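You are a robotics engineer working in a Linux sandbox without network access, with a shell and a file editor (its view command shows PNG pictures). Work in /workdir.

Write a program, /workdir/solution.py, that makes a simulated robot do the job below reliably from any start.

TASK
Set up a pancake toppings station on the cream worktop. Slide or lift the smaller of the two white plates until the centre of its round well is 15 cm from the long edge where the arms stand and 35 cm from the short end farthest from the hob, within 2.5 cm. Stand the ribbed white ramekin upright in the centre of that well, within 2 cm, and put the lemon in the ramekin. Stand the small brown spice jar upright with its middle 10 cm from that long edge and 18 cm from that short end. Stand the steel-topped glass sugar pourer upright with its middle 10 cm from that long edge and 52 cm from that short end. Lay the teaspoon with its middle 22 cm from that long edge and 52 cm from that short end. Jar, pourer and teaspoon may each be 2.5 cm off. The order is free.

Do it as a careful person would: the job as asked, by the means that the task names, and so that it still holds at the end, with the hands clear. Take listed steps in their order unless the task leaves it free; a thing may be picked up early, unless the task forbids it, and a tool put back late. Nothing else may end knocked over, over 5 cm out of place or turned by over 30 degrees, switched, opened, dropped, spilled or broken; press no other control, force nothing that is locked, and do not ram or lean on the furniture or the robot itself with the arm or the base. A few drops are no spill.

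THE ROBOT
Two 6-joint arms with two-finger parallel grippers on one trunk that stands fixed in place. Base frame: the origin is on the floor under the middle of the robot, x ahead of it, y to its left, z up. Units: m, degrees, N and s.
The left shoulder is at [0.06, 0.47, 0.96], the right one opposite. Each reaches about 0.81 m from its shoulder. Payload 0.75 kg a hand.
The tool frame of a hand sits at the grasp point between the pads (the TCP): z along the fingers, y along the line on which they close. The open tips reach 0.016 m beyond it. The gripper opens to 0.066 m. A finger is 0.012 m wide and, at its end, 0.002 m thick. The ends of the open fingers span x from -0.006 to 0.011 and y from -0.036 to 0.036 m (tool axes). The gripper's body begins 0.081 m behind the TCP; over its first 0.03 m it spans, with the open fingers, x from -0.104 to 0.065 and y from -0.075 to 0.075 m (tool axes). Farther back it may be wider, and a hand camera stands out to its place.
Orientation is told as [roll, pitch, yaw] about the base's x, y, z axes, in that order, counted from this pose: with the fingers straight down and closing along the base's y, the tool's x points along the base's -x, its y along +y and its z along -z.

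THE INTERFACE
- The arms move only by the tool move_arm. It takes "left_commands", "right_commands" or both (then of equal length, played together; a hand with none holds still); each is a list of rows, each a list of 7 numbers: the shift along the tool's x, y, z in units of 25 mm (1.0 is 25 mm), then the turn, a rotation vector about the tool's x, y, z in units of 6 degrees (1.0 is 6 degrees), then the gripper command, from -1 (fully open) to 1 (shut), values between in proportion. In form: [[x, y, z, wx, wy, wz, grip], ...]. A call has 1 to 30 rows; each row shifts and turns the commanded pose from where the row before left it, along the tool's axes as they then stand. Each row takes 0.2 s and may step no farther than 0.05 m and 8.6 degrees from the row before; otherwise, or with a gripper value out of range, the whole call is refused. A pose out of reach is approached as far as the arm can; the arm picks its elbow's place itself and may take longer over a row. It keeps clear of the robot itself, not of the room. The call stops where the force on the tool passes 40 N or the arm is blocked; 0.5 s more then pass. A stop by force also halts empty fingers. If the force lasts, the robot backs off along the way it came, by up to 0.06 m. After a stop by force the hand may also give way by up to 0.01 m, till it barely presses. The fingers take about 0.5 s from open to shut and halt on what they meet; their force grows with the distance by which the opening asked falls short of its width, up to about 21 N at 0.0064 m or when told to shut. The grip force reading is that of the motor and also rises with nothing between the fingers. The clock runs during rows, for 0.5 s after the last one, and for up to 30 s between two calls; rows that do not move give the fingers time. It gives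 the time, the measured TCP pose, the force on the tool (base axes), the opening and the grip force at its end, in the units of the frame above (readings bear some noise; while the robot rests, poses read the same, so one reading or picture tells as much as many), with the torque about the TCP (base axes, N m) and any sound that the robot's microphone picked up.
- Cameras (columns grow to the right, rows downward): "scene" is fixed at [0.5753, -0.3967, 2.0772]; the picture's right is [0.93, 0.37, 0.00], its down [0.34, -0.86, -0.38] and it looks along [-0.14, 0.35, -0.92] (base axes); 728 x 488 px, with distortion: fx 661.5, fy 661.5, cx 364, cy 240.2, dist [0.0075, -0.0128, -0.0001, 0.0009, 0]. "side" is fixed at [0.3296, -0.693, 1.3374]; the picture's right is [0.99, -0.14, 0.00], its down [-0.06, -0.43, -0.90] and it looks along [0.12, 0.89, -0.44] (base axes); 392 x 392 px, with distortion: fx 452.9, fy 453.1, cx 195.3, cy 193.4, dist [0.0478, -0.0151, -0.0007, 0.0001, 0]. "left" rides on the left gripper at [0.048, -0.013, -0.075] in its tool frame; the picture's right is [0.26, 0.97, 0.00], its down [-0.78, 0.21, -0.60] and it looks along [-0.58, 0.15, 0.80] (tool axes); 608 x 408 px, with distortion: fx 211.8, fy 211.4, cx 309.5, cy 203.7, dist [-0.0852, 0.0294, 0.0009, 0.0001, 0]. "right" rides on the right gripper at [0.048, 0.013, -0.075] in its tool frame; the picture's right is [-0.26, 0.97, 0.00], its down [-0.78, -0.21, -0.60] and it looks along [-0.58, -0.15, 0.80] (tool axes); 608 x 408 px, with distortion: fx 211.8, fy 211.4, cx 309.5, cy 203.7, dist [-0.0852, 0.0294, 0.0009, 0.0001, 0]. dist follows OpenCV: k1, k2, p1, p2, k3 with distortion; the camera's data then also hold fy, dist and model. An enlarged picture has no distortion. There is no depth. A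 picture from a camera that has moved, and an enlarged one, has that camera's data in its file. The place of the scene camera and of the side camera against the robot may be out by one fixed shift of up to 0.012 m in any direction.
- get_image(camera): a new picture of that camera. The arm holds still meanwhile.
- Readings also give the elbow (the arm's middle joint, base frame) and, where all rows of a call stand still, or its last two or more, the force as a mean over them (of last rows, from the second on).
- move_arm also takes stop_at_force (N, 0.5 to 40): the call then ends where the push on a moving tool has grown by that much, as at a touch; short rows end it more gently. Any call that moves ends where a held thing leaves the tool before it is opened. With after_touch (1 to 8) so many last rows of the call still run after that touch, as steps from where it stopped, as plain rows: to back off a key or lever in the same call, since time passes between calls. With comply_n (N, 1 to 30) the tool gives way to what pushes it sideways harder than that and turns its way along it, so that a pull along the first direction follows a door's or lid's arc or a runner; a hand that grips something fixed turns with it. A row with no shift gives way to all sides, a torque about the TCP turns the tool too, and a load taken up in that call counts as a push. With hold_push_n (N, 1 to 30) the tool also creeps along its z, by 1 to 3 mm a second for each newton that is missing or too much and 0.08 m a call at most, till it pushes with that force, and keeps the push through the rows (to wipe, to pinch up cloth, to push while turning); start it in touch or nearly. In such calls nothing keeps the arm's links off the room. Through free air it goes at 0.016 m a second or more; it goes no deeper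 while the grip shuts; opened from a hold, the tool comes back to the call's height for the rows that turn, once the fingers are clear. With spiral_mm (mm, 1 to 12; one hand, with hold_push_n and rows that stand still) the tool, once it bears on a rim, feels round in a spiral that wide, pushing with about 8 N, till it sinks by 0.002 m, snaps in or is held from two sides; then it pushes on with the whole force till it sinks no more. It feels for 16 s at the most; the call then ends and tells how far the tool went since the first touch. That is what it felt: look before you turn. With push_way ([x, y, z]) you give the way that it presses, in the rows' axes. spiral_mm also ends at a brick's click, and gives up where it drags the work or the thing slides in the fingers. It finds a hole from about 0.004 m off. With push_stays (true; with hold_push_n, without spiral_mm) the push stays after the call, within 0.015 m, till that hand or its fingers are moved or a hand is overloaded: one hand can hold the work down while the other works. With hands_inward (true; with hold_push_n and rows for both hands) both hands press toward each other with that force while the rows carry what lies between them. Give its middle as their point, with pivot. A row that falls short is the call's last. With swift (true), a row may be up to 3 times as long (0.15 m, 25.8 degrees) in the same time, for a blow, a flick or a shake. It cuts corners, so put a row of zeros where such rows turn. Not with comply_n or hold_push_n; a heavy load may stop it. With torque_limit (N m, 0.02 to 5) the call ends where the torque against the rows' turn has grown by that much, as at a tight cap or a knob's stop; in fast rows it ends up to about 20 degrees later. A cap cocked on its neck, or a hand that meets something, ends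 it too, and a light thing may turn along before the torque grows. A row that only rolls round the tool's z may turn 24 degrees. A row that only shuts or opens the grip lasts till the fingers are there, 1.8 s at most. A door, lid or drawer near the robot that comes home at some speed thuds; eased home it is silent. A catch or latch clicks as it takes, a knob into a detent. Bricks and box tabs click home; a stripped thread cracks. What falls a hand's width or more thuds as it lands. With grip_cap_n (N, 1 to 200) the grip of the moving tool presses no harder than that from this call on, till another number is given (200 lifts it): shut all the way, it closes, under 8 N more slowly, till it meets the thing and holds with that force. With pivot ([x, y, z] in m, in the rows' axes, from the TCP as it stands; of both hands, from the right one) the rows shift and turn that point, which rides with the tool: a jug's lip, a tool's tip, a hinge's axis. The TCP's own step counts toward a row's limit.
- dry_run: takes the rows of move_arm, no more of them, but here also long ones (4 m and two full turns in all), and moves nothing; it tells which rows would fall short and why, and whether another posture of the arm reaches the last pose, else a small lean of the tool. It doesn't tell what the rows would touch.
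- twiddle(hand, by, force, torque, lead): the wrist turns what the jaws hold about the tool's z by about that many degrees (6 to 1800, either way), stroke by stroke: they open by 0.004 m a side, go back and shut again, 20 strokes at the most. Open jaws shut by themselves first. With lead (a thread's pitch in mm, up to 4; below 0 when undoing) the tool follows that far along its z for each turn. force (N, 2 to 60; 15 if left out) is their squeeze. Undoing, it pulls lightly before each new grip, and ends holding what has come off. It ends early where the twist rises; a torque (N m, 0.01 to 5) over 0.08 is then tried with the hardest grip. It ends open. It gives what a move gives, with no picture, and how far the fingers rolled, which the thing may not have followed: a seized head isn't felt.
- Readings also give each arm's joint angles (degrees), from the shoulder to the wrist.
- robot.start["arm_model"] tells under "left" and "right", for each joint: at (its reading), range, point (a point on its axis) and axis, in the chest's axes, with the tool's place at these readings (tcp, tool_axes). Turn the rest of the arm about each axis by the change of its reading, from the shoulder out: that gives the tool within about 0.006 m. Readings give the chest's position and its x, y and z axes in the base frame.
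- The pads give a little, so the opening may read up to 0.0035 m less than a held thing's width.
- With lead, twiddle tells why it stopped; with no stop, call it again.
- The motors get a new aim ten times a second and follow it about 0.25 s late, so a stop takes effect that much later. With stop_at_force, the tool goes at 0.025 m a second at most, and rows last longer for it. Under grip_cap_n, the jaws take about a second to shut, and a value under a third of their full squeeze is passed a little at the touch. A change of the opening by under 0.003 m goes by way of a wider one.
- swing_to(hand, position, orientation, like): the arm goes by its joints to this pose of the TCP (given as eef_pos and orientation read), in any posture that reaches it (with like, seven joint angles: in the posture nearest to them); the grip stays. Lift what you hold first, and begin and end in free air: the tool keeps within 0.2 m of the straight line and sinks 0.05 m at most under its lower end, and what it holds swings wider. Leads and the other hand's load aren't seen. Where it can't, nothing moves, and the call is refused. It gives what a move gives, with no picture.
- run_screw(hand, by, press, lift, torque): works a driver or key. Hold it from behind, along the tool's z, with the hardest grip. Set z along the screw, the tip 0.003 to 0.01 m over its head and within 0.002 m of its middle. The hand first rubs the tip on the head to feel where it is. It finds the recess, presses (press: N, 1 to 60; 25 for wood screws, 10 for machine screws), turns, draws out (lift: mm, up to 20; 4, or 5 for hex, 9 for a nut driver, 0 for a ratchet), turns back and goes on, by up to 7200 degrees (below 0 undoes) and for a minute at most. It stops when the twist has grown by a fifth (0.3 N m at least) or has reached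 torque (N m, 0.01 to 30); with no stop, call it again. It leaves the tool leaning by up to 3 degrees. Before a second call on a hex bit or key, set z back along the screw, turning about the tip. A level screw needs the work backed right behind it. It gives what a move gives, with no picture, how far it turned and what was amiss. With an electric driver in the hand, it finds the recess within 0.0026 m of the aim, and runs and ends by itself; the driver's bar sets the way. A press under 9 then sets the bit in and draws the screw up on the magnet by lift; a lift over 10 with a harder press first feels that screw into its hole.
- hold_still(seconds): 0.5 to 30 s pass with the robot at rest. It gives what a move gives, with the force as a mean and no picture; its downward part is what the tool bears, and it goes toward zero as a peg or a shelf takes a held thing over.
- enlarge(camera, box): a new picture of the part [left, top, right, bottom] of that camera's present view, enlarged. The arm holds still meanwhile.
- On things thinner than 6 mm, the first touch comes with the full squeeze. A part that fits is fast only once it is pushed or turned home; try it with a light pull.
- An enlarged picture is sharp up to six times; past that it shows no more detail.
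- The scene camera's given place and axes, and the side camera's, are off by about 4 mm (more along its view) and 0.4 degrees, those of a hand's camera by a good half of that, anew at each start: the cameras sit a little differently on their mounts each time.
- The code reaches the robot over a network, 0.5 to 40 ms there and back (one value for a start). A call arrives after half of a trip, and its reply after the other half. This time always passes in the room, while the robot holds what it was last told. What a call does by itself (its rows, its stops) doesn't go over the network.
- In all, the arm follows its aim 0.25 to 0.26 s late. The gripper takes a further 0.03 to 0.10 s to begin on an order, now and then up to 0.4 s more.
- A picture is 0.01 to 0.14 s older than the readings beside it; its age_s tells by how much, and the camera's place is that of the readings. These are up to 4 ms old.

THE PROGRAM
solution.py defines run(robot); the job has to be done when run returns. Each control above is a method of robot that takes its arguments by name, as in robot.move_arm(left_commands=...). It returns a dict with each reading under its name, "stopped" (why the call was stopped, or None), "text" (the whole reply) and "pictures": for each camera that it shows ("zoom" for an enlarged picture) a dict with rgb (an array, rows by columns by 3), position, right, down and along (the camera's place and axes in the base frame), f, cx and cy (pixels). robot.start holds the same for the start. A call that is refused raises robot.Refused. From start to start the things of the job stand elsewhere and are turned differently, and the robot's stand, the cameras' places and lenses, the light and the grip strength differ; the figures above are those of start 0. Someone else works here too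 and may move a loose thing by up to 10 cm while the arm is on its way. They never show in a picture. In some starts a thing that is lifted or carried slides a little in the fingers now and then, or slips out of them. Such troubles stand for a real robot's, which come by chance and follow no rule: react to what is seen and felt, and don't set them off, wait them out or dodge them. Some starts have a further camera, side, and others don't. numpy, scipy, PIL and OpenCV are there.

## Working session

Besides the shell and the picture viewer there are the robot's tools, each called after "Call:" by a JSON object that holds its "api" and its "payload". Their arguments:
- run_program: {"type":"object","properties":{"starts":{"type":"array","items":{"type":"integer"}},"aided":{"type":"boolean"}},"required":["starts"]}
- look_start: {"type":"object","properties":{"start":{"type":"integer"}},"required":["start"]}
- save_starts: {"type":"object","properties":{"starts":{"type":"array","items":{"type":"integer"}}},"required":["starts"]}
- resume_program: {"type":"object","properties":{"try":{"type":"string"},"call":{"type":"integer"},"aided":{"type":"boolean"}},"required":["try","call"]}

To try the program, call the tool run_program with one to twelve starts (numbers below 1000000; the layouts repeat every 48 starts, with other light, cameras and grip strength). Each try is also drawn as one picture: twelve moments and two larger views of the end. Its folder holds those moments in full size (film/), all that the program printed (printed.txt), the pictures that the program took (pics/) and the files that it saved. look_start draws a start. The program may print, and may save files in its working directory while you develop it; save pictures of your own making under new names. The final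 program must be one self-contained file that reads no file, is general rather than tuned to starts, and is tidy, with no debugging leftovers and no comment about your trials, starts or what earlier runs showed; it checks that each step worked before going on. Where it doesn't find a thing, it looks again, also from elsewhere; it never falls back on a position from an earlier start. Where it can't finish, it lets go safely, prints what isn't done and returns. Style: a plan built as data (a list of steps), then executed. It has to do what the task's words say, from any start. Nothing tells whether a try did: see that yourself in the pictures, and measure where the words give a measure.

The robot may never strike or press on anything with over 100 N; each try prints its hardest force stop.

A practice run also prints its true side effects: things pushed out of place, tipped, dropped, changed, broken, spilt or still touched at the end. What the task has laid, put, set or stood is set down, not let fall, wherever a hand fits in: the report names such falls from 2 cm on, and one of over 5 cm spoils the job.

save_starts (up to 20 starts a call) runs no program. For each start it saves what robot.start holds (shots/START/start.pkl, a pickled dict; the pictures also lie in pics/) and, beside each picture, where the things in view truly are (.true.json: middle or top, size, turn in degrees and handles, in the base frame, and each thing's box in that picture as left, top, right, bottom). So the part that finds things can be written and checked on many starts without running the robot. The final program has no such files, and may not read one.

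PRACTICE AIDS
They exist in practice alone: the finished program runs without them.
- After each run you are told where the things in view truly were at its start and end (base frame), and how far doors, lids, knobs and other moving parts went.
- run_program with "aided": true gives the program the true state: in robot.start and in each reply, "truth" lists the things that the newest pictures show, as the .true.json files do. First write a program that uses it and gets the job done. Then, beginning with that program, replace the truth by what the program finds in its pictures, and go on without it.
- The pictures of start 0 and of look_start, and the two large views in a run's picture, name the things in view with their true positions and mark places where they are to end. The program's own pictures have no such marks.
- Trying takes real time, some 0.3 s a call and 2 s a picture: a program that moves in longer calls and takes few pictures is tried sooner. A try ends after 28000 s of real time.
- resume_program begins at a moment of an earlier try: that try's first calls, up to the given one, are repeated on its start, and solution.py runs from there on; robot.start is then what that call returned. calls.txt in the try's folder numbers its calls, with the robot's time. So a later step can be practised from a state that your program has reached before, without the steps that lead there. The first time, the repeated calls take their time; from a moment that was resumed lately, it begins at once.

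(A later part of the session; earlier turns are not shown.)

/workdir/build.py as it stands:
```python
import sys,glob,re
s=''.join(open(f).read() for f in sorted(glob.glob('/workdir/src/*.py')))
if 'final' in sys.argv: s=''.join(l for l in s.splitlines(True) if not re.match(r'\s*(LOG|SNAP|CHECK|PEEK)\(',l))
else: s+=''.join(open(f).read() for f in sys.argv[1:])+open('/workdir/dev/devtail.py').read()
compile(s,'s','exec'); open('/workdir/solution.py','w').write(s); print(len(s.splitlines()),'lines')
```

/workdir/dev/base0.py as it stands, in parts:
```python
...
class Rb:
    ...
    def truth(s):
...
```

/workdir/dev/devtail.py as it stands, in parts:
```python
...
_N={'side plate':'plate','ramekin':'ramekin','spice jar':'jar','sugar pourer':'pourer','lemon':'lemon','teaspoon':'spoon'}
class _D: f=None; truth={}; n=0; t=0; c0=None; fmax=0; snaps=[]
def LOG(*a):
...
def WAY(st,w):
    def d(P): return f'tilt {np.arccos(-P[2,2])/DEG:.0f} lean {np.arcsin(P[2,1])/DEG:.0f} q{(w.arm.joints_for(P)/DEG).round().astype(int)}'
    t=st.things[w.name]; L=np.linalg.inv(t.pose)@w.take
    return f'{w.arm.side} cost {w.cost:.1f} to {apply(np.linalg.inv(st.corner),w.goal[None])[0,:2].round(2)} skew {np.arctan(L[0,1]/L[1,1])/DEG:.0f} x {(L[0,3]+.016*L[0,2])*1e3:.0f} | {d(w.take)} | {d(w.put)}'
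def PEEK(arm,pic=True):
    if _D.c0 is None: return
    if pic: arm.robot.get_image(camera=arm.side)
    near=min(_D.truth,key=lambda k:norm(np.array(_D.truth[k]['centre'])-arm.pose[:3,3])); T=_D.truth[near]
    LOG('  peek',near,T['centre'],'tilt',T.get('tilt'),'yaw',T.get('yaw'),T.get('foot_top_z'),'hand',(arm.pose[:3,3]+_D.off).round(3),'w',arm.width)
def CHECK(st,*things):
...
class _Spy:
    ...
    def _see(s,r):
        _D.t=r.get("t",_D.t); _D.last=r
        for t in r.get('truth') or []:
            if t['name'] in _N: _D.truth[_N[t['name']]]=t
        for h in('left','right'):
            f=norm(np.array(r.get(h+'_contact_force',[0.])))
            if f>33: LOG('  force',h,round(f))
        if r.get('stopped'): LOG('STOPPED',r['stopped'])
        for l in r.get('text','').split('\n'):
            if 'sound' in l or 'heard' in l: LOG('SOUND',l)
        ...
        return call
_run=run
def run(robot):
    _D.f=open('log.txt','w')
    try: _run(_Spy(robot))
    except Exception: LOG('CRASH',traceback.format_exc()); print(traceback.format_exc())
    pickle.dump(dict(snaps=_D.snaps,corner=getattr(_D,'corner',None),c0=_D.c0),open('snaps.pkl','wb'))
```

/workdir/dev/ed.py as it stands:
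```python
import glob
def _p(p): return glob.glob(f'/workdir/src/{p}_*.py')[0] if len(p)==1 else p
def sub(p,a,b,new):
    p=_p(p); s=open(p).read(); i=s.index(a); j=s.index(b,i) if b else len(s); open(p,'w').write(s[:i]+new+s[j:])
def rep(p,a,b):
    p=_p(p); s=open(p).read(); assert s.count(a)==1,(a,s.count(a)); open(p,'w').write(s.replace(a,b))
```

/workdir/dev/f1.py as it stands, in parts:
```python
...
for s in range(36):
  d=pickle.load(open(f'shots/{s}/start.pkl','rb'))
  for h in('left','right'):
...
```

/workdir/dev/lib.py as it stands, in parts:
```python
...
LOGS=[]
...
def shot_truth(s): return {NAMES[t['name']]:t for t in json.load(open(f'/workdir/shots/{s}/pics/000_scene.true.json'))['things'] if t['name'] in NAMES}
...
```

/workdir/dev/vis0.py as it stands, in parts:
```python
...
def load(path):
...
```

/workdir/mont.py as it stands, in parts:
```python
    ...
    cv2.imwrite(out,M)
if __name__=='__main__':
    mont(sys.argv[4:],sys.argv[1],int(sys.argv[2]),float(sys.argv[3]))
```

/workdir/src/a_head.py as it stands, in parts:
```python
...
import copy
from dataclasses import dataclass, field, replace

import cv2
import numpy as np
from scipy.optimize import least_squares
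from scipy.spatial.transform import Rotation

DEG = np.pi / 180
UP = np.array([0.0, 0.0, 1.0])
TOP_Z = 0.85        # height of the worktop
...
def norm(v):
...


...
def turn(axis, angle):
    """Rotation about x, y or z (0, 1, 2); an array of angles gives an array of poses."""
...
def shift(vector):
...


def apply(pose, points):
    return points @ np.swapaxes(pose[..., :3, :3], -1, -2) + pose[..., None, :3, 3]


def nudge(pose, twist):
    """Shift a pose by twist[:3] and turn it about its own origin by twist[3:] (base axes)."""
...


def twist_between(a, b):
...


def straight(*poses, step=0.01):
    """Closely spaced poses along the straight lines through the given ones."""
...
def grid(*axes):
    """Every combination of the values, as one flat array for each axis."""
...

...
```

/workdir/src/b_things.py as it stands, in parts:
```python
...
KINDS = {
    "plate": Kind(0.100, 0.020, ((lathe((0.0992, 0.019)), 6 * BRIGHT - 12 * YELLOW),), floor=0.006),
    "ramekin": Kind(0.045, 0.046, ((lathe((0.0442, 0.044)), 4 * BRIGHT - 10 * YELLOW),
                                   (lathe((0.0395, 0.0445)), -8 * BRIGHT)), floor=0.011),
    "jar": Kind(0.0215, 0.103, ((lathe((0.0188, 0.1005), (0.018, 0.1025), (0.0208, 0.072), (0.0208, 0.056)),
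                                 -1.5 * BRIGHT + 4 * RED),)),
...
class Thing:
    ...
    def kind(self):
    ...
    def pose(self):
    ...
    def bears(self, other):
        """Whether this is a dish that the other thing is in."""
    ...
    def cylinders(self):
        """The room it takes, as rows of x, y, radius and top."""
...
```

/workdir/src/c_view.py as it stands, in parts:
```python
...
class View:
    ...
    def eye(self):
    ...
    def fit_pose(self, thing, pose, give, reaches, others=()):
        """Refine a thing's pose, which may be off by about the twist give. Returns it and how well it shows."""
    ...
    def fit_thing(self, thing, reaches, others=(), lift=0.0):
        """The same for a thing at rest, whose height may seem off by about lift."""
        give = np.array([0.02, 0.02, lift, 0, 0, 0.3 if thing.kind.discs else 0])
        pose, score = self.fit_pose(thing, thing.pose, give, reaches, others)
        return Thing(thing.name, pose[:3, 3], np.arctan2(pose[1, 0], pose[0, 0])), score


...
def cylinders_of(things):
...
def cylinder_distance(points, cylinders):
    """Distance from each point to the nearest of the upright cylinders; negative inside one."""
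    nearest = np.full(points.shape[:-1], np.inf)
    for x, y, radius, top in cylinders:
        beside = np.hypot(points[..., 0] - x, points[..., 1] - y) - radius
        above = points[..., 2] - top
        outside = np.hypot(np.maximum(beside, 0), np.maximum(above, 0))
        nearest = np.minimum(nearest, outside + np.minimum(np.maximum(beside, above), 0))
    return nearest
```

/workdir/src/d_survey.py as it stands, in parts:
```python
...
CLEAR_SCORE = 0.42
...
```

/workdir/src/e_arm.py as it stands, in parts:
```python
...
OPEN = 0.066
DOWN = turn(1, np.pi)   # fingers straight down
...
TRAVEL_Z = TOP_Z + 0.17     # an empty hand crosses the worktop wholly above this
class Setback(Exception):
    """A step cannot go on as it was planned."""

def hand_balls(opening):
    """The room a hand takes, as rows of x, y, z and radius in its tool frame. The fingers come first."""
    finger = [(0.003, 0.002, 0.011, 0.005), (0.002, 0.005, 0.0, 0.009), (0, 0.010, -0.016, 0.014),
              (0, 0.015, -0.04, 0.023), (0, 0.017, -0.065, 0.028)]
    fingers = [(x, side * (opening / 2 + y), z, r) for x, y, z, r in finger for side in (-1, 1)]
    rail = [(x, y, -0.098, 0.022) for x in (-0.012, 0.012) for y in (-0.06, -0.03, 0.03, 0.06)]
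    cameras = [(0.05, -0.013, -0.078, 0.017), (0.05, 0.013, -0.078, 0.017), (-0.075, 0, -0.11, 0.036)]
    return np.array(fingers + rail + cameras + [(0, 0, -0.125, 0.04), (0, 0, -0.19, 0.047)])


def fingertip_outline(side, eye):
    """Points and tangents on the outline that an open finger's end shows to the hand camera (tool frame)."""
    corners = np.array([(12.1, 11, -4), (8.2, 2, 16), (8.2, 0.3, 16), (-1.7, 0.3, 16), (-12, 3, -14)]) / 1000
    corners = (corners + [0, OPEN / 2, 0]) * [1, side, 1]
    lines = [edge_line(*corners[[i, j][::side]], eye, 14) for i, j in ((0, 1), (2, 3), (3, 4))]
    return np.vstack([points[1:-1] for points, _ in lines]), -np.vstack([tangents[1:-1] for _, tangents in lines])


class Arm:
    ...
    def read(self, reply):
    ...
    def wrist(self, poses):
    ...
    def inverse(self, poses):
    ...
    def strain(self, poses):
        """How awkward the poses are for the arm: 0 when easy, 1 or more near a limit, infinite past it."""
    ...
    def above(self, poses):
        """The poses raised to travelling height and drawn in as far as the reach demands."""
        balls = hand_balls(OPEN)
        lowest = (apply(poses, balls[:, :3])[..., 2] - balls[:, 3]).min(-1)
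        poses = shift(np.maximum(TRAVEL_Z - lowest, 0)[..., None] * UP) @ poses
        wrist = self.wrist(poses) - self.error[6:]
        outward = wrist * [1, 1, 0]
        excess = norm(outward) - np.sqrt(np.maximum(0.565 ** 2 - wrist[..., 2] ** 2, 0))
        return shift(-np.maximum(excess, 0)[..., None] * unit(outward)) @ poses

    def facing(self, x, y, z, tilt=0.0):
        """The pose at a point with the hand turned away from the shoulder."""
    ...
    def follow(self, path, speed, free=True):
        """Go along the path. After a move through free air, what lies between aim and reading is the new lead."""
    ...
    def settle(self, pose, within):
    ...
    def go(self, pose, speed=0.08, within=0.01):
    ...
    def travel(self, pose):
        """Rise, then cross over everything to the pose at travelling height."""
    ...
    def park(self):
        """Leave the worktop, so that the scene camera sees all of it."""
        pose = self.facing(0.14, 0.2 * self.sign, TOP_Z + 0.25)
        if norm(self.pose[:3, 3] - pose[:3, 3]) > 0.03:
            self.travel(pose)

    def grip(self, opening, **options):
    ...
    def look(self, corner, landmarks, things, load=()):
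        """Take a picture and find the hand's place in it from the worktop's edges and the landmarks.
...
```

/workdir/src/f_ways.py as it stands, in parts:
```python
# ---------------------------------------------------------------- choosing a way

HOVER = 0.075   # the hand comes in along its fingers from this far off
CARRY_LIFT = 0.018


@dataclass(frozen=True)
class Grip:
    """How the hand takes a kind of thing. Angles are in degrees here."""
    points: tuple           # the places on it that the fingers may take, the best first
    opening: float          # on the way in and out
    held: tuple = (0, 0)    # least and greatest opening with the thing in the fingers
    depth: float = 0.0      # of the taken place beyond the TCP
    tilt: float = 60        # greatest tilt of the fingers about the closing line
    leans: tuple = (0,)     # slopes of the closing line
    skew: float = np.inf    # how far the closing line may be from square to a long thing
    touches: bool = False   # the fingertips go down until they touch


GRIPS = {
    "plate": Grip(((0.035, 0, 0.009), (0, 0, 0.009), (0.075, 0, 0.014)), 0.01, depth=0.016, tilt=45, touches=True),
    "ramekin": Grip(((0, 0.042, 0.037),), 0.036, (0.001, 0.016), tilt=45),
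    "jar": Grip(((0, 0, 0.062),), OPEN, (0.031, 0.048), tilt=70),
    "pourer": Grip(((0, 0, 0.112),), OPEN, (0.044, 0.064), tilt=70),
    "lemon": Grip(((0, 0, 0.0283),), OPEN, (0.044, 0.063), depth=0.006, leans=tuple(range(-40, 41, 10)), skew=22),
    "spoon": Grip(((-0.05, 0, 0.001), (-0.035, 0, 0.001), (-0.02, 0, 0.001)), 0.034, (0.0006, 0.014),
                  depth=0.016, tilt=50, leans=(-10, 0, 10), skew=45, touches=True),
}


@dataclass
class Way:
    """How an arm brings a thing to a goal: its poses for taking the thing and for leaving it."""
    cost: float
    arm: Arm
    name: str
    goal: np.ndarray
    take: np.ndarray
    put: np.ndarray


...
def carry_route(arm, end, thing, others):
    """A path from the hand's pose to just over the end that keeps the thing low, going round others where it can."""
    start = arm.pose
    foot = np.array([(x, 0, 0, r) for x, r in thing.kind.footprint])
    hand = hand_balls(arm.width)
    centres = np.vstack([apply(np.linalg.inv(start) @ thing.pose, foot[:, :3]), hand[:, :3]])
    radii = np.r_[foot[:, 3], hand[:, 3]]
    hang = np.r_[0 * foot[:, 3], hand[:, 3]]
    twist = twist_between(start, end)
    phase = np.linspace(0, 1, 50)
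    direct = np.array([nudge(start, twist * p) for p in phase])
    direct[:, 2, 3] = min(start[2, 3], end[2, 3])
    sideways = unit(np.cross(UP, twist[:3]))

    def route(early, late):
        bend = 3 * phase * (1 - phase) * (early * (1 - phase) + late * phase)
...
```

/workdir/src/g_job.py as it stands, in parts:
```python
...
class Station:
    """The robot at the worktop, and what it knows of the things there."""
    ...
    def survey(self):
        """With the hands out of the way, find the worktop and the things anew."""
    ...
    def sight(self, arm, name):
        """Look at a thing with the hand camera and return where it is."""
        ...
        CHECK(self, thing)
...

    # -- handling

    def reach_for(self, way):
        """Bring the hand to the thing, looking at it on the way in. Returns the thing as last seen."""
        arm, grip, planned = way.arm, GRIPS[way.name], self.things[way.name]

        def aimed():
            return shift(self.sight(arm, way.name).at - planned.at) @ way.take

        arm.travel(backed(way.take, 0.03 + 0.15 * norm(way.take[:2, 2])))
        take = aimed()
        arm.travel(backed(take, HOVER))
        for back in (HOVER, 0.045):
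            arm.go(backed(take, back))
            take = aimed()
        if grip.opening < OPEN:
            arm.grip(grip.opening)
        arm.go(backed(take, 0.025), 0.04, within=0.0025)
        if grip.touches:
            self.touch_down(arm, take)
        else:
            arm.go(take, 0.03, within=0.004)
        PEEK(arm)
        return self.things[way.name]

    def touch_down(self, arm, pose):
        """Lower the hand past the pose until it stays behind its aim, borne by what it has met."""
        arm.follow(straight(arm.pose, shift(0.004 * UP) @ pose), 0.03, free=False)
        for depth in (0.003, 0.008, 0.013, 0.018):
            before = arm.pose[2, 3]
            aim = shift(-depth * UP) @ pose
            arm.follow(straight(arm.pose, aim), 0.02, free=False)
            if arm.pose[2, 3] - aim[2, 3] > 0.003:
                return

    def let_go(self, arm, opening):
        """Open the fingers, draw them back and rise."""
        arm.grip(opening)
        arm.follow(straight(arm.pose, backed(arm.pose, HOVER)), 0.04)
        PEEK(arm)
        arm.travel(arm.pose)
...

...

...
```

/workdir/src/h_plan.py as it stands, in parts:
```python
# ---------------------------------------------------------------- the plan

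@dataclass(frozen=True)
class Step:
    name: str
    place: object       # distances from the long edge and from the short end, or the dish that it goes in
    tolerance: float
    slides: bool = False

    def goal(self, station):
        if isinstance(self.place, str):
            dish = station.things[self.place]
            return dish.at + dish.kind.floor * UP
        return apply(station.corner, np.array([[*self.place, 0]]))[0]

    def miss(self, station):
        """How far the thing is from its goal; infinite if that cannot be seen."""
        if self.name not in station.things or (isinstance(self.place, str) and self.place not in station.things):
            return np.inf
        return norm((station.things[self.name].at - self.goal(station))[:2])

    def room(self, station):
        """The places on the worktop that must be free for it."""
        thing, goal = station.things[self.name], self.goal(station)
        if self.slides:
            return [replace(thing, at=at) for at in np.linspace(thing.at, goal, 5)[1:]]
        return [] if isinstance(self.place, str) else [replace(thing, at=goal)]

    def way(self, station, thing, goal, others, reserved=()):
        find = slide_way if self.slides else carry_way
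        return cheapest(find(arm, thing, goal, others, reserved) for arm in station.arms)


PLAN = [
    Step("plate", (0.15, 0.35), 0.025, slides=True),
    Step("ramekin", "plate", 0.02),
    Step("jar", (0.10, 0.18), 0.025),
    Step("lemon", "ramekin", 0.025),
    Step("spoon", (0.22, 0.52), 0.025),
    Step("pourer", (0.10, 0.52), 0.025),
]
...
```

```bash
cd /workdir && cp -r src dev/src_v1 && python3 - <<'E'
import sys; sys.path.append('dev')
from ed import *
rep('a','''from dataclasses import dataclass, field, replace
''','''from dataclasses import dataclass, replace
from functools import lru_cache
''')
rep('a','from scipy.optimize import least_squares\n','')
sub('e','def hand_balls','def fingertip_outline','''def hand_balls(opening):
    """The room a hand takes, as centres in its tool frame and radii. The fingers come first, from their ends."""
    finger = [(0.003, 0.002, 0.011, 0.005), (0.002, 0.005, 0.0, 0.009), (0, 0.010, -0.016, 0.014),
              (0, 0.015, -0.04, 0.023), (0, 0.017, -0.065, 0.028)]
    fingers = [(x, side * y, z, r) for x, y, z, r in finger for side in (-1, 1)]
    rail = [(x, y, -0.098, 0.022) for x in (-0.012, 0.012) for y in (-0.06, -0.03, 0.03, 0.06)]
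    cameras = [(0.05, -0.013, -0.078, 0.017), (0.05, 0.013, -0.078, 0.017), (-0.075, 0, -0.11, 0.036)]
    balls = np.array(fingers + rail + cameras + [(0, 0, -0.125, 0.04), (0, 0, -0.19, 0.047)])
    spread = np.sign(balls[:, :3]) * [0, 0.5, 0] * (np.arange(len(balls)) < len(fingers))[:, None]
    return balls[:, :3] + np.multiply.outer(opening, spread), balls[:, 3]


''')
rep('e','''        balls = hand_balls(OPEN)
        lowest = (apply(poses, balls[:, :3])[..., 2] - balls[:, 3]).min(-1)
''','''        balls, radii = hand_balls(OPEN)
        lowest = (poses[..., 2, :3] @ balls.T - radii).min(-1) + poses[..., 2, 3]
''')
open('src/f_ways.py','w').write('''# ---------------------------------------------------------------- choosing a way

HOVER = 0.075   # the hand comes in along its fingers from this far off
CARRY_LIFT = 0.018
WORST_COST = 9.0    # poses that cost more are not considered


@dataclass(frozen=True)
class Grip:
    """How the hand takes a kind of thing. Angles are in degrees here."""
    points: tuple           # the places on it that the fingers may take, the best first: x, y, z, opening asked
    opening: float          # the least on the way in and out
    held: tuple = (0, 0)    # least and greatest opening, beyond that asked, with the thing in the fingers
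    depth: float = 0.0      # of the taken place beyond the TCP
    tilt: float = 60        # greatest tilt of the fingers about the closing line
    leans: tuple = (0,)     # slopes of the closing line
    skew: float = 0.0       # how far the closing line may be from square to a long thing
    touches: bool = False   # the fingertips go down until they touch


GRIPS = {
    "plate": Grip(((0.035, 0, 0.007, 0), (0, 0, 0.007, 0), (0.075, 0, 0.014, 0)), 0.01,
                  depth=0.016, tilt=45, touches=True),
    "ramekin": Grip(((0, 0.042, 0.037, 0),), 0.036, (0.001, 0.016), tilt=45),
    "jar": Grip(((0, 0, 0.062, 0),), OPEN, (0.031, 0.048), tilt=70),
    "pourer": Grip(((0, 0, 0.112, 0),), OPEN, (0.044, 0.064), tilt=70),
    "lemon": Grip(((0, 0, 0.0283, 0),), OPEN, (0.044, 0.063), depth=0.006, leans=tuple(range(-40, 41, 10)), skew=22),
    "spoon": Grip(((-0.05, 0, 0.001, 0.005), (-0.02, 0, 0.001, 0.004), (0, 0, 0.001, 0.0035)), 0.028, (0.0008, 0.008),
                  depth=0.016, tilt=55, leans=(-10, 0, 10), skew=62, touches=True),
}


@dataclass
class Way:
    """How an arm moves a thing."""
    cost: float
    arm: Arm
    result: Thing       # the thing as it will then lie
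    take: np.ndarray    # the hand's pose for taking it
    put: np.ndarray     # and for leaving it
    hold: np.ndarray    # its pose in the hand
    opening: float
    closing: float


def backed(poses, distance):
    return poses @ shift([0, 0, -distance])


def squeeze(gap, least, enough):
    """Cost of a narrow gap: 0 when it is enough, 1 at the least, infinite below that."""
    return np.where(gap < least, np.inf, ((enough - gap).clip(0) / (enough - least)) ** 2)


def foot_gap(kind, poses, obstacles):
    """The gap between a thing, at each of the poses, and the nearest of the obstacles."""
    foot = np.array([(x, 0, 0, r) for x, r in kind.footprint])
    return (cylinder_distance(apply(poses, foot[:, :3]), cylinders_of(obstacles)) - foot[:, 3]).min(-1)


class Holds:
    """All the ways in which a hand may have a kind of thing, as parallel arrays, in the thing's frame."""

    def __init__(self, name):
        self.grip = grip = GRIPS[name]
        spin, self.tilt, self.lean, point, flip = grid(np.arange(-180, 180, 10), np.arange(-20, grip.tilt + 1, 5),
                                                       grip.leans, range(len(grip.points)), (0, 1))
        self.contact = 2 * point + flip
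        self.spins = turn(2, spin * DEG)
        points = np.array(grip.points)[point]
        hand = (turn(2, flip * np.pi) @ turn(0, self.lean * DEG) @ turn(1, -self.tilt * DEG)
                @ DOWN @ shift([-0.003, 0, -grip.depth]))
        self.hands = shift(points[:, :3]) @ hand
        self.takes = self.spins @ self.hands if name == "ramekin" else shift(points[:, :3]) @ self.spins @ hand
        self.closings, self.openings = points[:, 3], np.full(len(spin), grip.opening)
        self.cost = (self.tilt / grip.tilt) ** 2 / 2 + (self.lean / max(*grip.leans, 1)) ** 2 / 2 + 0.3 * point
        self.take_cost = self.cost + (1.5 * squeeze(grip.skew - abs(spin), 0, grip.skew) if grip.skew else 0)
        if name == "spoon":
            for opening in np.linspace(grip.opening, OPEN, 7):
                self.openings[self.finger_gap(name) < 0.004] = opening
            self.take_cost += squeeze(self.finger_gap(name), 0, 0.004)

    def finger_gap(self, name):
        balls, radii = hand_balls(self.openings)
        return (cylinder_distance(apply(self.takes, balls), Thing(name, np.zeros(3)).cylinders()) - radii).min(1)

    def price(self, arm, poses, cost, openings, obstacles):
        """The cost plus that of coming down to each pose: strain of the arm, nearness to the worktop and to things."""
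        cost = np.where(norm(arm.wrist(poses) - arm.error[6:]) < arm.lengths[:2].sum(), cost, np.inf)
        k = cost < WORST_COST
        cost[k] += arm.strain(poses[k])
        k = cost < WORST_COST
        cost[k] += 0.3 * arm.strain(arm.above(backed(poses[k], HOVER)))
        k = cost < WORST_COST
        balls, radii = hand_balls(np.broadcast_to(openings, k.shape)[k])
        balls = apply(poses[k], balls)
        heights = balls[..., 2] - radii
        cost[k] += squeeze(heights[:, 8:].min(1) - TOP_Z, 0.004, 0.02)
        if not self.grip.touches:
            cost[k] += squeeze(heights[:, :8].min(1) - TOP_Z, 0.001, 0.008)
        swept = (balls - np.multiply.outer(np.linspace(0, HOVER, 4), poses[k, None, :3, 2])).astype(np.float32)
        for thing in obstacles:
            low = heights.min(0, initial=np.inf) < thing.at[2] + thing.kind.height + 0.03
            gap = (cylinder_distance(swept[:, :, low], thing.cylinders()) - radii[low]).min((0, 2), initial=np.inf)
            cost[k] += 2 * squeeze(gap, *((0.008, 0.035) if thing.kind.height > 0.08 else (0.001, 0.02)))
        return np.where(cost < WORST_COST, cost, np.inf)


holds_of = lru_cache(Holds)


def slide_way(arm, thing, goal, others):
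    """The cheapest way for the arm to press on the thing and draw it straight to the goal, or None."""
    holds, move = holds_of(thing.name), goal - thing.at
    around = [t for t in others if not thing.bears(t)]
    gaps = foot_gap(thing.kind, shift(np.linspace(thing.at, goal, 9)), around)
    takes = shift(thing.at) @ turn(2, np.arctan2(move[1], move[0])) @ holds.takes
    cost = 2 * holds.cost + 2 * squeeze(gaps[1:].min() - min(gaps[0] - 0.005, 0), 0.002, 0.02)
    cost = holds.price(arm, takes, cost, holds.openings, others)
    cost = holds.price(arm, shift(move) @ takes, cost, holds.openings, around)
    k = cost.argmin()
    if not np.isfinite(cost[k]):
        return None
    return Way(cost[k], arm, replace(thing, at=goal), takes[k], shift(move) @ takes[k], np.linalg.inv(holds.takes[k]),
               holds.openings[k], holds.openings[k])


def carry_way(arm, thing, goal, others):
    """The cheapest way for the arm to carry the thing to the goal, or None."""
    if any(thing.bears(t) for t in others):
        return None
    holds = holds_of(thing.name)
    beside = [t for t in others if not t.bears(thing)]
    takes = thing.pose @ holds.takes
    take_cost = holds.price(arm, takes, holds.take_cost, holds.openings, beside)
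    i = np.argsort(take_cost)[:min(400, np.isfinite(take_cost).sum())]
    if thing.name == "spoon":
        # The closing fingers swing it square to themselves.
        swung = takes[i] @ np.linalg.inv(holds.hands[i])
        tight = min(foot_gap(thing.kind, thing.pose, beside) - 0.005, 0)
        take_cost[i] += squeeze(foot_gap(thing.kind, swung, beside) - tight, 0.002, 0.02)

    around = [t for t in others if not (t.bears(replace(thing, at=goal)) and goal[2] > t.at[2] + 0.005)]
    # The lemon is longer than the ramekin is wide: it goes in one end first, between level, steep fingers.
    upended = thing.name == "lemon" and len(around) < len(others)
    style = holds.contact if upended else holds.contact + 10 * holds.lean + 1000 * holds.tilt
    lies = shift(goal) @ holds.spins
    put_cost = np.where(np.isin(style, style[i]), holds.cost, np.inf)
    j = np.isfinite(put_cost)
    put_cost[j] += 2 * squeeze(foot_gap(thing.kind, lies[j], around), 0.008, 0.03)
    puts = lies @ holds.hands
    put_cost = holds.price(arm, puts, put_cost, holds.grip.opening, around)
    j = np.flatnonzero(np.isfinite(put_cost))

    a, b = np.nonzero(style[i, None] == style[j])
    swivel = abs(arm.inverse(takes[i])[a, 3::2] - arm.inverse(puts[j])[b, 3::2]).sum(1) / (130 * DEG)
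    i, j = i[a], j[b]
    cost = take_cost[i] + put_cost[j] + np.where(swivel > 1, np.inf, swivel ** 2 / 2)
    if upended:
        tipped = abs(holds.tilt[i] - holds.tilt[j])
        cost += (tipped / 35 - 1) ** 2 + (holds.lean[j] / 8) ** 2 + (holds.tilt[j] / 35) ** 4
    if not np.isfinite(cost).any():
        return None
    i, j = i[cost.argmin()], j[cost.argmin()]
    return Way(cost.min(), arm, Thing(thing.name, goal, yaw_of(lies[j])), takes[i], puts[j],
               np.linalg.inv(holds.hands[i]), holds.openings[i], holds.closings[i])


def carry_route(way, others):
    """A path from the hand's pose to just over the way's end that keeps the thing low, round others where it can."""
    arm, start, end = way.arm, way.arm.pose, way.put
    foot = np.array([(x, 0, 0, r) for x, r in way.result.kind.footprint])
    balls, ball_radii = hand_balls(arm.width)
    centres = np.vstack([apply(way.hold, foot[:, :3]), balls])
    radii = np.r_[foot[:, 3], ball_radii]
    hang = np.r_[0 * foot[:, 3], ball_radii]
''' + (lambda s:s[s.index('    twist = twist_between(start, end)'):])(open('dev/src_v1/f_ways.py').read()))
rep('a','''def apply(pose''','''def yaw_of(pose):
    return np.arctan2(pose[1, 0], pose[0, 0])


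def apply(pose''')
rep('c','np.arctan2(pose[1, 0], pose[0, 0])','yaw_of(pose)')
sub('c','    nearest = np.full(points.shape[:-1], np.inf)','    return nearest','''    nearest = np.full(points.shape[:-1], np.inf, points.dtype)
    for x, y, radius, top in cylinders.tolist():
        beside = np.sqrt((points[..., 0] - x) ** 2 + (points[..., 1] - y) ** 2) - radius
        above = points[..., 2] - top
        outside = np.sqrt(np.maximum(beside, 0) ** 2 + np.maximum(above, 0) ** 2)
        nearest = np.minimum(nearest, outside + np.minimum(np.maximum(beside, above), 0))
''')
sub('h','# ------','def run(robot)','''# ---------------------------------------------------------------- the plan

@dataclass(frozen=True)
class Step:
    name: str
    place: object       # distances from the long edge and from the short end, or the dish that it goes in
    tolerance: float
    slides: bool = False

    def goal(self, corner, things):
        if isinstance(self.place, str):
            return things[self.place].at + KINDS[self.place].floor * UP
        return apply(corner, np.array([[*self.place, 0]]))[0]

    def miss(self, corner, things):
        """How far the thing is from its goal; infinite if that cannot be seen."""
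        if self.name not in things or (isinstance(self.place, str) and self.place not in things):
            return np.inf
        return norm((things[self.name].at - self.goal(corner, things))[:2])


PLAN = [
    Step("plate", (0.15, 0.35), 0.025, slides=True),
    Step("spoon", (0.22, 0.52), 0.025),
    Step("pourer", (0.10, 0.52), 0.025),
    Step("ramekin", "plate", 0.02),
    Step("jar", (0.10, 0.18), 0.025),
    Step("lemon", "ramekin", 0.025),
]
EASY_COST = 3.0
MOVE_COST = 1.5
UNDONE_COST = 25.0
TRIES_PER_THING = 7


def cheapest(ways):
    return min(filter(None, ways), key=lambda way: way.cost, default=None)


def after(things, way):
    """The things as they will lie after the way is gone."""
    old, new = things[way.result.name], way.result
    borne = {name: replace(t, at=t.at + new.at - old.at) for name, t in things.items() if old.bears(t)}
    return {**things, **borne, new.name: new}


class Scheduler:
    """Puts the open steps in an order that the arms can follow, setting a thing aside first where that helps."""

    def __init__(self, station, steps):
        self.arms, self.corner, self.steps = station.arms, station.corner, steps
        self.known = {}

    def pending(self, things):
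        return [step for step in self.steps if 0.65 * step.tolerance < step.miss(self.corner, things) < np.inf]

    def way(self, step, things, goal):
        thing = things[step.name]
        line = np.linspace(thing.at, goal, 5 if step.slides else 2)
        near = [t for t in things.values() if t is not thing
                and norm(line - t.at).min() < thing.kind.radius + t.kind.radius + 0.04 + 1.4 * t.kind.height]
        key = (*goal.round(3), *((t.name, *t.at.round(3), t.yaw if t.kind.discs else 0) for t in [thing, *near]))
        if key not in self.known:
            find = slide_way if step.slides else carry_way
            self.known[key] = cheapest(find(arm, thing, goal, near) for arm in self.arms)
        return self.known[key]

    def direct_ways(self, things):
        pending = self.pending(things)
        for step in pending:
            if step.place not in [s.name for s in pending]:
                yield from filter(None, [self.way(step, things, step.goal(self.corner, things))])

    def ways_aside(self, step, things):
        """Ways to some well spread free spots near a thing."""
        thing = things[step.name]
        spots = apply(self.corner, np.column_stack(grid(np.arange(0.09, 0.4, 0.02), np.arange(0.07, 0.7, 0.02), 0)))
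        others = [t for t in things.values() if t is not thing and not thing.bears(t)]
        width = max(radius for _, radius in thing.kind.footprint)
        spots = spots[cylinder_distance(spots, cylinders_of(others)) > width + 0.025]
        spots = spots[norm(spots - thing.at) > 0.03]
        for _ in range(10):
            if len(spots):
                spot = spots[(norm(spots - thing.at) + norm(spots - step.goal(self.corner, things))).argmin()]
                spots = spots[norm(spots - spot) > (0.03 if step.slides else 0.06)]
                yield from filter(None, [self.way(step, things, spot)])

    def complete(self, things, ways, limit=np.inf):
        """Add to the ways, each time the first easy step or else the cheapest. Returns the whole cost and the ways."""
        for way in ways:
            things = after(things, way)
        while True:
            cost, left = sum(way.cost + MOVE_COST for way in ways), len(self.pending(things))
            if cost + MOVE_COST * left >= limit:
                return np.inf, ways
            easy = (way for way in self.direct_ways(things) if way.cost < EASY_COST)
            way = next(easy, None) or cheapest(self.direct_ways(things))
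            if way is None:
                return cost + UNDONE_COST * left, ways
            things, ways = after(things, way), ways + [way]

    def schedule(self, things):
        cost, ways = self.complete(things, [])
        if len(ways) == len(self.pending(things)) and all(way.cost < EASY_COST for way in ways):
            return ways
        seen = [step for step in self.steps if np.isfinite(step.miss(self.corner, things))]
        for firsts in [self.direct_ways(things)] + [self.ways_aside(step, things) for step in seen]:
            for first in firsts:
                other = self.complete(things, [first], cost - 0.1)
                if other[0] < cost - 0.1:
                    cost, ways = other
        return ways


''')
E
cat > dev/p1.py <<'E'
from lib import *
s_=open('dev/devtail.py').read(); exec(s_[s_.index('def WAY'):s_.index('def PEEK')])
class R: pass
def station(s):
    r=R(); r.start=pickle.load(open(f'shots/{s}/start.pkl','rb')); st=Station(r); T=shot_truth(s)
    st.corner=shift([*(np.array(T['plate']['centre'][:2])-[.11,.45]),.85])
    st.things={n:Thing(n,np.r_[t['centre'][:2],.85],t['yaw']*DEG*bool(KINDS[n].discs)) for n,t in T.items()}; return st
def sim(st,s,show='-'):
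    out=''; t0=time.time(); LOGS.clear(); worst=0
    for k in range(12):
        sc=Scheduler(st,PLAN); ws=sc.schedule(st.things)
        if not ws: break
        w=ws[0]; n=w.result.name; step=[p for p in PLAN if p.name==n][0]; worst=max(worst,w.cost)
        out+=f' {n[:3]}{"*" if norm(w.result.at-step.goal(st.corner,st.things))>.001 else ""} {w.arm.side[0]}{w.cost:.1f}'
        if show in('v',n): LOG('   ',n,WAY(st,w))
        st.things=after(st.things,w)
    left=[p.name for p in sc.pending(st.things)]
    if left or k>6 or worst>3 or show!='-': print(s,out,left or '',round(time.time()-t0,1),flush=True)
    if LOGS: print('\n'.join(LOGS))
if __name__=='__main__':
    for s in map(int,sys.argv[2:]) if sys.argv[2:] else range(36): sim(station(s),s,sys.argv[1])
E
sed -i 's/st.things\[w.name\]/st.things[w.result.name]/; s/w.goal\[None\]/w.result.at[None]/; s/} | {d(w.take)}/} op {w.opening*1e3:.0f} | {d(w.take)}/' dev/devtail.py
export OMP_NUM_THREADS=1 OPENBLAS_NUM_THREADS=1; (timeout 560 python3 dev/p1.py - $(seq 0 17) > /tmp/o1 2>&1 & timeout 560 python3 dev/p1.py - $(seq 18 35) > /tmp/o2 2>&1; wait); cat /tmp/o1 /tmp/o2
```

```text
2  pla* r0.4 spo l1.8 pla l0.3 pou l0.0 ram r0.2 jar r0.0 lem r1.7  4.0
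10  spo* l6.4 pla r0.7 spo l0.3 pou l0.6 ram r0.4 jar r0.0 lem r1.3  6.2
12  pla r0.2 pou l0.0 ram r0.1 jar r0.0 lem r0.3 spo l5.9  29.8
14  pla* l0.0 pou* l0.2 spo l0.6 pla l0.4 ram r0.5 jar r0.0 lem r3.2  19.0
15  pla r0.8 pou l1.6 ram r0.0 jar r0.0 lem r0.4 ['spoon'] 25.2
16  pla* r0.0 spo r5.2 pla r0.3 pou l1.3 ram r0.0 jar r0.0 lem r0.3  10.3
21  pla* r0.1 jar r0.0 spo l6.1 pla r0.1 pou l0.2 ram r0.0 lem r0.4  9.7
22  pla* l0.1 spo l1.4 pla r0.1 pou l0.1 ram r0.0 jar r0.1 lem r0.4  4.6
23  pla* r0.1 spo l1.7 pla r0.2 pou l0.6 ram r0.0 jar r0.0 lem r0.4  5.4
24  pla* l0.3 spo l1.4 pla l0.3 pou l0.0 ram r0.2 jar r0.0 lem r1.1  4.7
26  pla* r0.3 spo l1.4 pla r0.3 pou l0.3 ram r0.2 jar r0.0 lem r2.0  3.3
28  pla r0.2 pou l0.1 ram r0.0 jar r0.0 lem r0.3 spo l4.4  24.8
31  pla* l0.1 spo l1.0 pla r0.2 pou l0.6 ram r0.0 jar r0.0 lem r0.4  3.5
34  pla* l0.1 spo l0.5 pla r0.3 pou l0.7 ram r0.2 jar r0.1 lem r1.6  4.7
```

```bash
cd /workdir && export OMP_NUM_THREADS=1 OPENBLAS_NUM_THREADS=1; python3 dev/p1.py spoon 10 12 16 21 28 3 30 0; cat > /tmp/t.py <<'E'
import sys; sys.path.append('/workdir/dev')
from p1 import *
st=station(15); h=holds_of('spoon'); t=st.things['spoon']
spin=np.array([yaw_of(s) for s in h.spins])/DEG
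for arm in st.arms:
    c=h.price(arm,t.pose@h.takes,h.take_cost,h.openings,st.others('spoon'))
    for k in np.argsort(c)[:6]: print(arm.side,c[k].round(1),spin[k].round(),h.tilt[k],h.lean[k],h.contact[k],h.openings[k].round(3),(arm.inverse(t.pose@h.takes[k])/DEG).round())
E
python3 /tmp/t.py
```

```text
10  spo* l6.4 pla r0.7 spo l0.3 pou l0.6 ram r0.4 jar r0.0 lem r1.3  4.7
    spoon left cost 6.4 to [0.29 0.53] skew -50 x -49 op 53 | tilt 40 lean 0 q[-39 -20  28  -1  42   1] | tilt 40 lean 0 q[-41 -33  54  43  56 -82]
    spoon left cost 0.3 to [0.22 0.52] skew 10 x -47 op 34 | tilt 25 lean 0 q[-36 -32  46  21  59 -54] | tilt 25 lean 0 q[-41 -44  68  25  52 -64]
12  pla r0.2 pou l0.0 ram r0.1 jar r0.0 lem r0.3 spo l5.9  21.5
    spoon left cost 5.9 to [0.22 0.52] skew -40 x -49 op 47 | tilt 46 lean -10 q[-37 -18  28 -26  39  22] | tilt 46 lean -10 q[-20 -48  85 -62  45  89]
16  pla* r0.0 spo r5.2 pla r0.3 pou l1.3 ram r0.0 jar r0.0 lem r0.3  9.9
    spoon right cost 5.2 to [0.22 0.52] skew -10 x -2 op 34 | tilt 40 lean 0 q[ 21 -30  49  43  69 -94] | tilt 40 lean 0 q[ 47 -23  34  13  40 -20]
21  pla* r0.1 jar r0.0 spo l6.1 pla r0.1 pou l0.2 ram r0.0 lem r0.4  9.0
    spoon left cost 6.1 to [0.22 0.52] skew -50 x -49 op 53 | tilt 45 lean 0 q[-41 -20  31   1  34  -2] | tilt 45 lean 0 q[-46 -45  80  55  22 -72]
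28  pla r0.2 pou l0.1 ram r0.0 jar r0.0 lem r0.3 spo l4.4  23.0
    spoon left cost 4.4 to [0.22 0.52] skew -40 x -49 op 47 | tilt 46 lean -10 q[-37 -21  33 -28  37  26] | tilt 46 lean -10 q[-20 -48  85 -62  45  89]
3  pla r0.1 pou l0.0 spo l2.8 ram r0.0 jar r0.1 lem r0.2  1.0
    spoon left cost 2.8 to [0.22 0.52] skew -30 x -48 op 47 | tilt 45 lean 0 q[-37 -21  33 -27  39  39] | tilt 45 lean 0 q[-28 -48  85 -62  32  90]
30  spo* l2.2 pla l0.4 pou l0.9 ram r0.2 jar r0.0 lem r0.8  5.0
    spoon left cost 2.2 to [0.23 0.53] skew -30 x -48 op 47 | tilt 45 lean 0 q[-34 -22  36 -30  39  44] | tilt 45 lean 0 q[-14 -52  93 -65  40 105]
0  pla l0.2 spo l1.3 pou l0.0 ram r0.5 jar r0.0 lem r1.5  0.4
    spoon left cost 1.3 to [0.22 0.52] skew -40 x -48 op 47 | tilt 25 lean 0 q[-29 -29  41 -11  55  26] | tilt 25 lean 0 q[-28 -62  99  -2  28   3]
left inf -180.0 -20 -10 0 0.034 [ -43.   -7.    0.   -8.   76. -131.]
left inf -180.0 -20 -10 1 0.034 [-48.  -6.   0.   7. 117.  46.]
left inf -180.0 -20 -10 2 0.034 [ -45.   -7.    0.   -7.   76. -133.]
left inf -180.0 -20 -10 3 0.034 [-49.  -6.   0.   7. 117.  45.]
left inf -180.0 -20 -10 4 0.034 [ -46.   -7.    0.   -7.   76. -134.]
left inf -180.0 -20 -10 5 0.034 [-50.  -6.   0.   6. 117.  44.]
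right 0.6 -20.0 40 0 1 0.041 [ 25. -26.  41.  36.  50. -62.]
right 0.6 -30.0 40 0 1 0.047 [ 27. -30.  48.  32.  41. -51.]
right 0.6 -20.0 45 0 1 0.041 [ 24. -28.  47.  45.  46. -70.]
right 0.7 -30.0 35 0 1 0.047 [ 28. -28.  41.  24.  48. -44.]
right 0.8 -30.0 45 0 1 0.053 [ 27. -32.  54.  42.  35. -62.]
right 0.8 -20.0 35 0 3 0.041 [ 24. -27.  41.  31.  54. -59.]
```

```bash
cd /workdir && python3 - <<'E'
import sys; sys.path.append('dev')
from ed import *
rep('f','leans=(-10, 0, 10), skew=62','leans=(-20, -10, 0, 10, 20), skew=62')
rep('f','(self.lean / max(*grip.leans, 1)) ** 2 / 2 + 0.3 * point','(self.lean / (14 if grip.touches else 56)) ** 2 + 0.3 * point')
rep('h','for _ in range(10):','for _ in range(8 if step.slides else 16):')
sub('h','    def way(self, step','        key =','''    def way(self, step, things, goal):
        thing = things[step.name]
        near = neighbours(thing, goal, things)
''')
rep('h','''class Scheduler:''','''def neighbours(thing, goal, things):
    """The other things that may be in the way where a thing is, where it goes or between."""
    line = np.linspace(thing.at, goal, 3)
    return [t for t in things.values() if t is not thing
            and norm(line - t.at).min() < thing.kind.radius + t.kind.radius + 0.04 + 1.2 * t.kind.height]


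class Scheduler:''')
sub('h','    def schedule(self','            for first in','''    def schedule(self, things):
        cost, ways = self.complete(things, [])
        easy = [way.result.name for way in ways if way.cost < EASY_COST]
        involved = {t.name for step in self.pending(things) if step.name not in easy
                    for t in [things[step.name], *neighbours(things[step.name], step.goal(self.corner, things), things)]}
        movable = [step for step in self.steps if step.name in involved and np.isfinite(step.miss(self.corner, things))]
        for firsts in [self.direct_ways(things)] * bool(movable) + [self.ways_aside(step, things) for step in movable]:
''')
sub('h','def run(robot)',None,'''def run(robot):
    station = Station(robot)
    tries = {step.name: 0 for step in PLAN}
    for _ in range(30):
        try:
            station.survey()
            steps = [step for step in PLAN if tries[step.name] < TRIES_PER_THING]
            ways = Scheduler(station, steps).schedule(station.things)
            if not ways:
                break
            LOG('STEP', ways[0].result.name, WAY(station, ways[0]))
            tries[ways[0].result.name] += 1
            station.move(ways[0])
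        except Setback as trouble:
            LOG('SETBACK', trouble)
            print(f"Looking again: {trouble}.")
    for step in PLAN:
        if step.miss(station.corner, station.things) > step.tolerance:
            print(f"Not done: the {step.name} is not at its place.")
''')
rep('e','''        pose = self.facing(0.14, 0.2 * self.sign, TOP_Z + 0.25)
''','''        pose = self.facing(0.14, 0.2 * self.sign, TOP_Z + 0.25)
        if not self.heading.any():
            self.go(shift(0.04 * UP) @ self.pose)
''')
sub('g','    # -- handling',None,'''    # -- handling

    def move(self, way):
        """Do one step. Whatever happens, the hand ends empty and above everything."""
        try:
            take = self.reach_for(way)
            (self.slide if way.closing == way.opening else self.carry)(way, take)
        finally:
            self.let_go(way.arm, GRIPS[way.result.name].opening)

    def reach_for(self, way):
        """Bring the hand to the thing, looking at it on the way in. Returns the pose that it aimed at."""
        arm, name = way.arm, way.result.name
        planned = self.things[name]

        def aimed():
            seen = self.sight(arm, name)
            if norm((seen.at - planned.at)[:2]) > 0.015:
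                raise Setback(f"the {name} has been moved")
            return shift(seen.at - planned.at) @ way.take

        arm.travel(backed(way.take, 0.03 + 0.15 * norm(way.take[:2, 2])))
        take = aimed()
        arm.travel(backed(take, HOVER))
        for back in (HOVER, 0.045, 0.025):
            arm.go(backed(take, back), 0.06, within=back / 6)
            take = aimed()
        if way.opening < OPEN:
            arm.grip(way.opening)
        arm.settle(backed(take, 0.025), 0.0025)
        if GRIPS[name].touches:
            self.touch_down(arm, take)
        else:
            arm.go(take, 0.03, within=0.004)
        PEEK(arm)
        return take

    def touch_down(self, arm, pose):
        """Lower the hand past the pose until it stays behind its aim, borne by what it has met."""
        arm.follow(straight(arm.pose, shift(0.004 * UP) @ pose), 0.03, free=False)
        for depth in (0.003, 0.008, 0.013, 0.018):
            aim = shift(-depth * UP) @ pose
            arm.follow(straight(arm.pose, aim), 0.02, free=False)
            if arm.pose[2, 3] - aim[2, 3] > 0.003:
                return

    def let_go(self, arm, opening):
        """Open the fingers, draw them back and rise."""
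        if arm.opening < opening - 0.005:
            arm.grip(opening)
        if arm.pose[2, 3] < TRAVEL_Z - 0.02:
            arm.follow(straight(arm.pose, backed(arm.pose, HOVER)), 0.04)
        PEEK(arm)
        arm.travel(arm.pose)
        arm.grip(OPEN)

    def slide(self, way, take):
        arm = way.arm
        move = (way.result.at - (take @ way.hold)[:3, 3]) * [1, 1, 0]
        pressed = shift(-0.012 * UP) @ arm.pose
        arm.follow(straight(arm.pose, pressed), 0.02, free=False)
        arm.follow(straight(pressed, shift(move) @ pressed), 0.04, free=False)
        arm.go(shift(0.03 * UP) @ arm.pose, 0.04)

    def carry(self, way, take):
        arm, thing = way.arm, way.result
        grip, others = GRIPS[thing.name], self.others(thing.name)
        arm.grip(way.closing)
        if not grip.held[0] < arm.width - way.closing < grip.held[1]:
            raise Setback(f"the fingers did not get the {thing.name}")
        # Of what the hand has missed its aim by, the closing fingers undo all that is across the pads.
        missed = nudge(np.eye(4), twist_between(np.eye(4), np.linalg.inv(take) @ arm.pose) * [1, 0, 1, 0, 1, 0])
        way = replace(way, put=way.put @ missed, hold=np.linalg.inv(missed) @ way.hold)
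        route = carry_route(way, others)
        LOG('  route lift', ((route[::5, 2, 3] - arm.pose[2, 3]) * 1000).round())
        arm.go(route[0], 0.04, within=0.005)
        PEEK(arm)
        pause = np.argmax(norm(route[:, :2, 3] - way.put[:2, 3]) < 0.06) + 1
        put, opening = way.put, grip.opening
        for stretch in (route[:pause], route[pause - 1:]):
            arm.follow(straight(arm.pose, *stretch), 0.07)
            arm.settle(stretch[-1], 0.006)
            view = arm.look(self.corner, others, others, [apply(way.hold, cloud) for cloud, _ in thing.kind.parts])
            PEEK(arm, False, way.hold)
        if thing.name == "lemon" and thing.at[2] > TOP_Z + 0.005:
            pose, score = view.fit_pose(thing, arm.pose @ way.hold, np.repeat([0.006, 0.1], 3), (16, 6, 3))
            middle = np.array(grip.points)[:1, :3]
            held_at = apply(np.linalg.inv(arm.pose) @ pose if score > CLEAR_SCORE else way.hold, middle)
            LOG('  lemon in hand', (apply(way.hold, middle) * 1e3).round(1), (held_at * 1e3).round(1), round(score, 2))
            put, opening = shift(thing.at + 0.03 * UP - apply(put, held_at)[0]) @ put, 0.062
        arm.go(shift(0.014 * UP) @ put, 0.03, within=0.003)
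        self.touch_down(arm, put)
        PEEK(arm)
        arm.grip(opening)


''')
rep('dev/devtail.py','def PEEK(arm,pic=True):','def PEEK(arm,pic=True,hold=None):')
rep('dev/devtail.py',"    LOG('  peek',near","    _D.snaps.append(dict(n=-_D.n,hand=arm.pose,hold=hold,mount=arm.mount,width=arm.width,truth=dict(_D.truth),name=near))\n    LOG('  peek',near")
rep('dev/devtail.py',"            if t['name'] in _N: _D.truth[_N[t['name']]]=t\n","""            if t['name'] in _N:
                n=_N[t['name']]; old=_D.truth.get(n,t); _D.truth[n]=t; d=np.array(t['centre'])-old['centre']
                if norm(d)>.008 and n!=getattr(_D,'held',None): LOG('MOVED',n,(d*1e3).round(),'to',t['centre'],'yaw',old.get('yaw'),t.get('yaw'),'tilt',t.get('tilt'))
""")
rep('dev/devtail.py',"_run=run\n","""def _wrap(f,before):
    def g(s,*a):
        if before: _D.held=a[0].result.name
        try: return f(s,*a)
        finally:
            if not before: _D.held=None
    return g
Station.carry=_wrap(Station.carry,1); Station.slide=_wrap(Station.slide,1); Station.survey=_wrap(Station.survey,0)
def print(*a,_p=print):
    if not a[0].startswith('Looking'): _p(*a)
def _result():
    T=_D.truth; G=dict(plate=(.15,.35),jar=(.1,.18),pourer=(.1,.52),spoon=(.22,.52)); G={k:_D.c0+v for k,v in G.items()}
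    G['ramekin']=T['plate']['centre'][:2]; G['lemon']=T['ramekin']['centre'][:2]
    LOG('RESULT',*[f"{k[:3]} {norm(np.array(T[k]['centre'][:2])-G[k])*1e3:.0f}"+(f"/t{T[k]['tilt']:.0f}" if T[k].get('tilt',0)>(25 if k=='spoon' else 2) else '') for k in G],'z',T['lemon']['centre'][2])
_run=run
""")
rep('dev/devtail.py',"    pickle.dump(","    if _D.c0 is not None: _result()\n    pickle.dump(")
E
export OMP_NUM_THREADS=1 OPENBLAS_NUM_THREADS=1; python3 dev/p1.py spoon 15 21 16 12; python3 build.py; df -h /workdir | tail -1; du -sh runs
```

```text
15  pla r0.8 spo* r6.8 spo l0.5 pou l1.6 ram r0.0 jar r0.0 lem r0.4  15.5
    spoon right cost 6.8 to [0.13 0.55] skew 0 x -2 op 28 | tilt 40 lean 0 q[ 18 -19  27  40  72 -81] | tilt 40 lean 0 q[ 52 -24  36   8  38 -13]
    spoon left cost 0.5 to [0.22 0.52] skew -10 x -47 op 34 | tilt 15 lean 0 q[-31 -35  50 -15  73  83] | tilt 15 lean 0 q[-34 -32  43  -7  65  28]
21  pla* r0.1 pou* l0.3 jar r0.0 spo l4.0 pla r0.1 pou l0.3 ram r0.0 lem r0.4  10.8
    spoon left cost 4.0 to [0.22 0.52] skew -40 x -48 op 47 | tilt 45 lean 0 q[-38 -19  29 -14  36  20] | tilt 45 lean 0 q[-29 -44  78 -56  26  76]
16  pla* r0.0 spo* r2.5 pla r0.1 spo l0.5 pou l1.3 ram r0.0 jar r0.0 lem r0.3  18.1
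    spoon right cost 2.5 to [0.09 0.49] skew 0 x -53 op 28 | tilt 25 lean 0 q[ 31 -26  36  23  69 -65] | tilt 25 lean 0 q[ 58 -26  35  -9  57  22]
    spoon left cost 0.5 to [0.22 0.52] skew 0 x -47 op 28 | tilt 5 lean 0 q[-46 -35  48  -5  77  96] | tilt 5 lean 0 q[-38 -32  43  -3  75  33]
12  pla r0.2 pou l0.0 ram r0.1 jar r0.0 lem r0.3 spo l5.9  33.8
    spoon left cost 5.9 to [0.22 0.52] skew -40 x -49 op 47 | tilt 46 lean -10 q[-37 -18  28 -26  39  22] | tilt 46 lean -10 q[-20 -48  85 -62  45  89]
1339 lines
/dev/vda        252G  1.8G   80G   3% /
298M	runs
```

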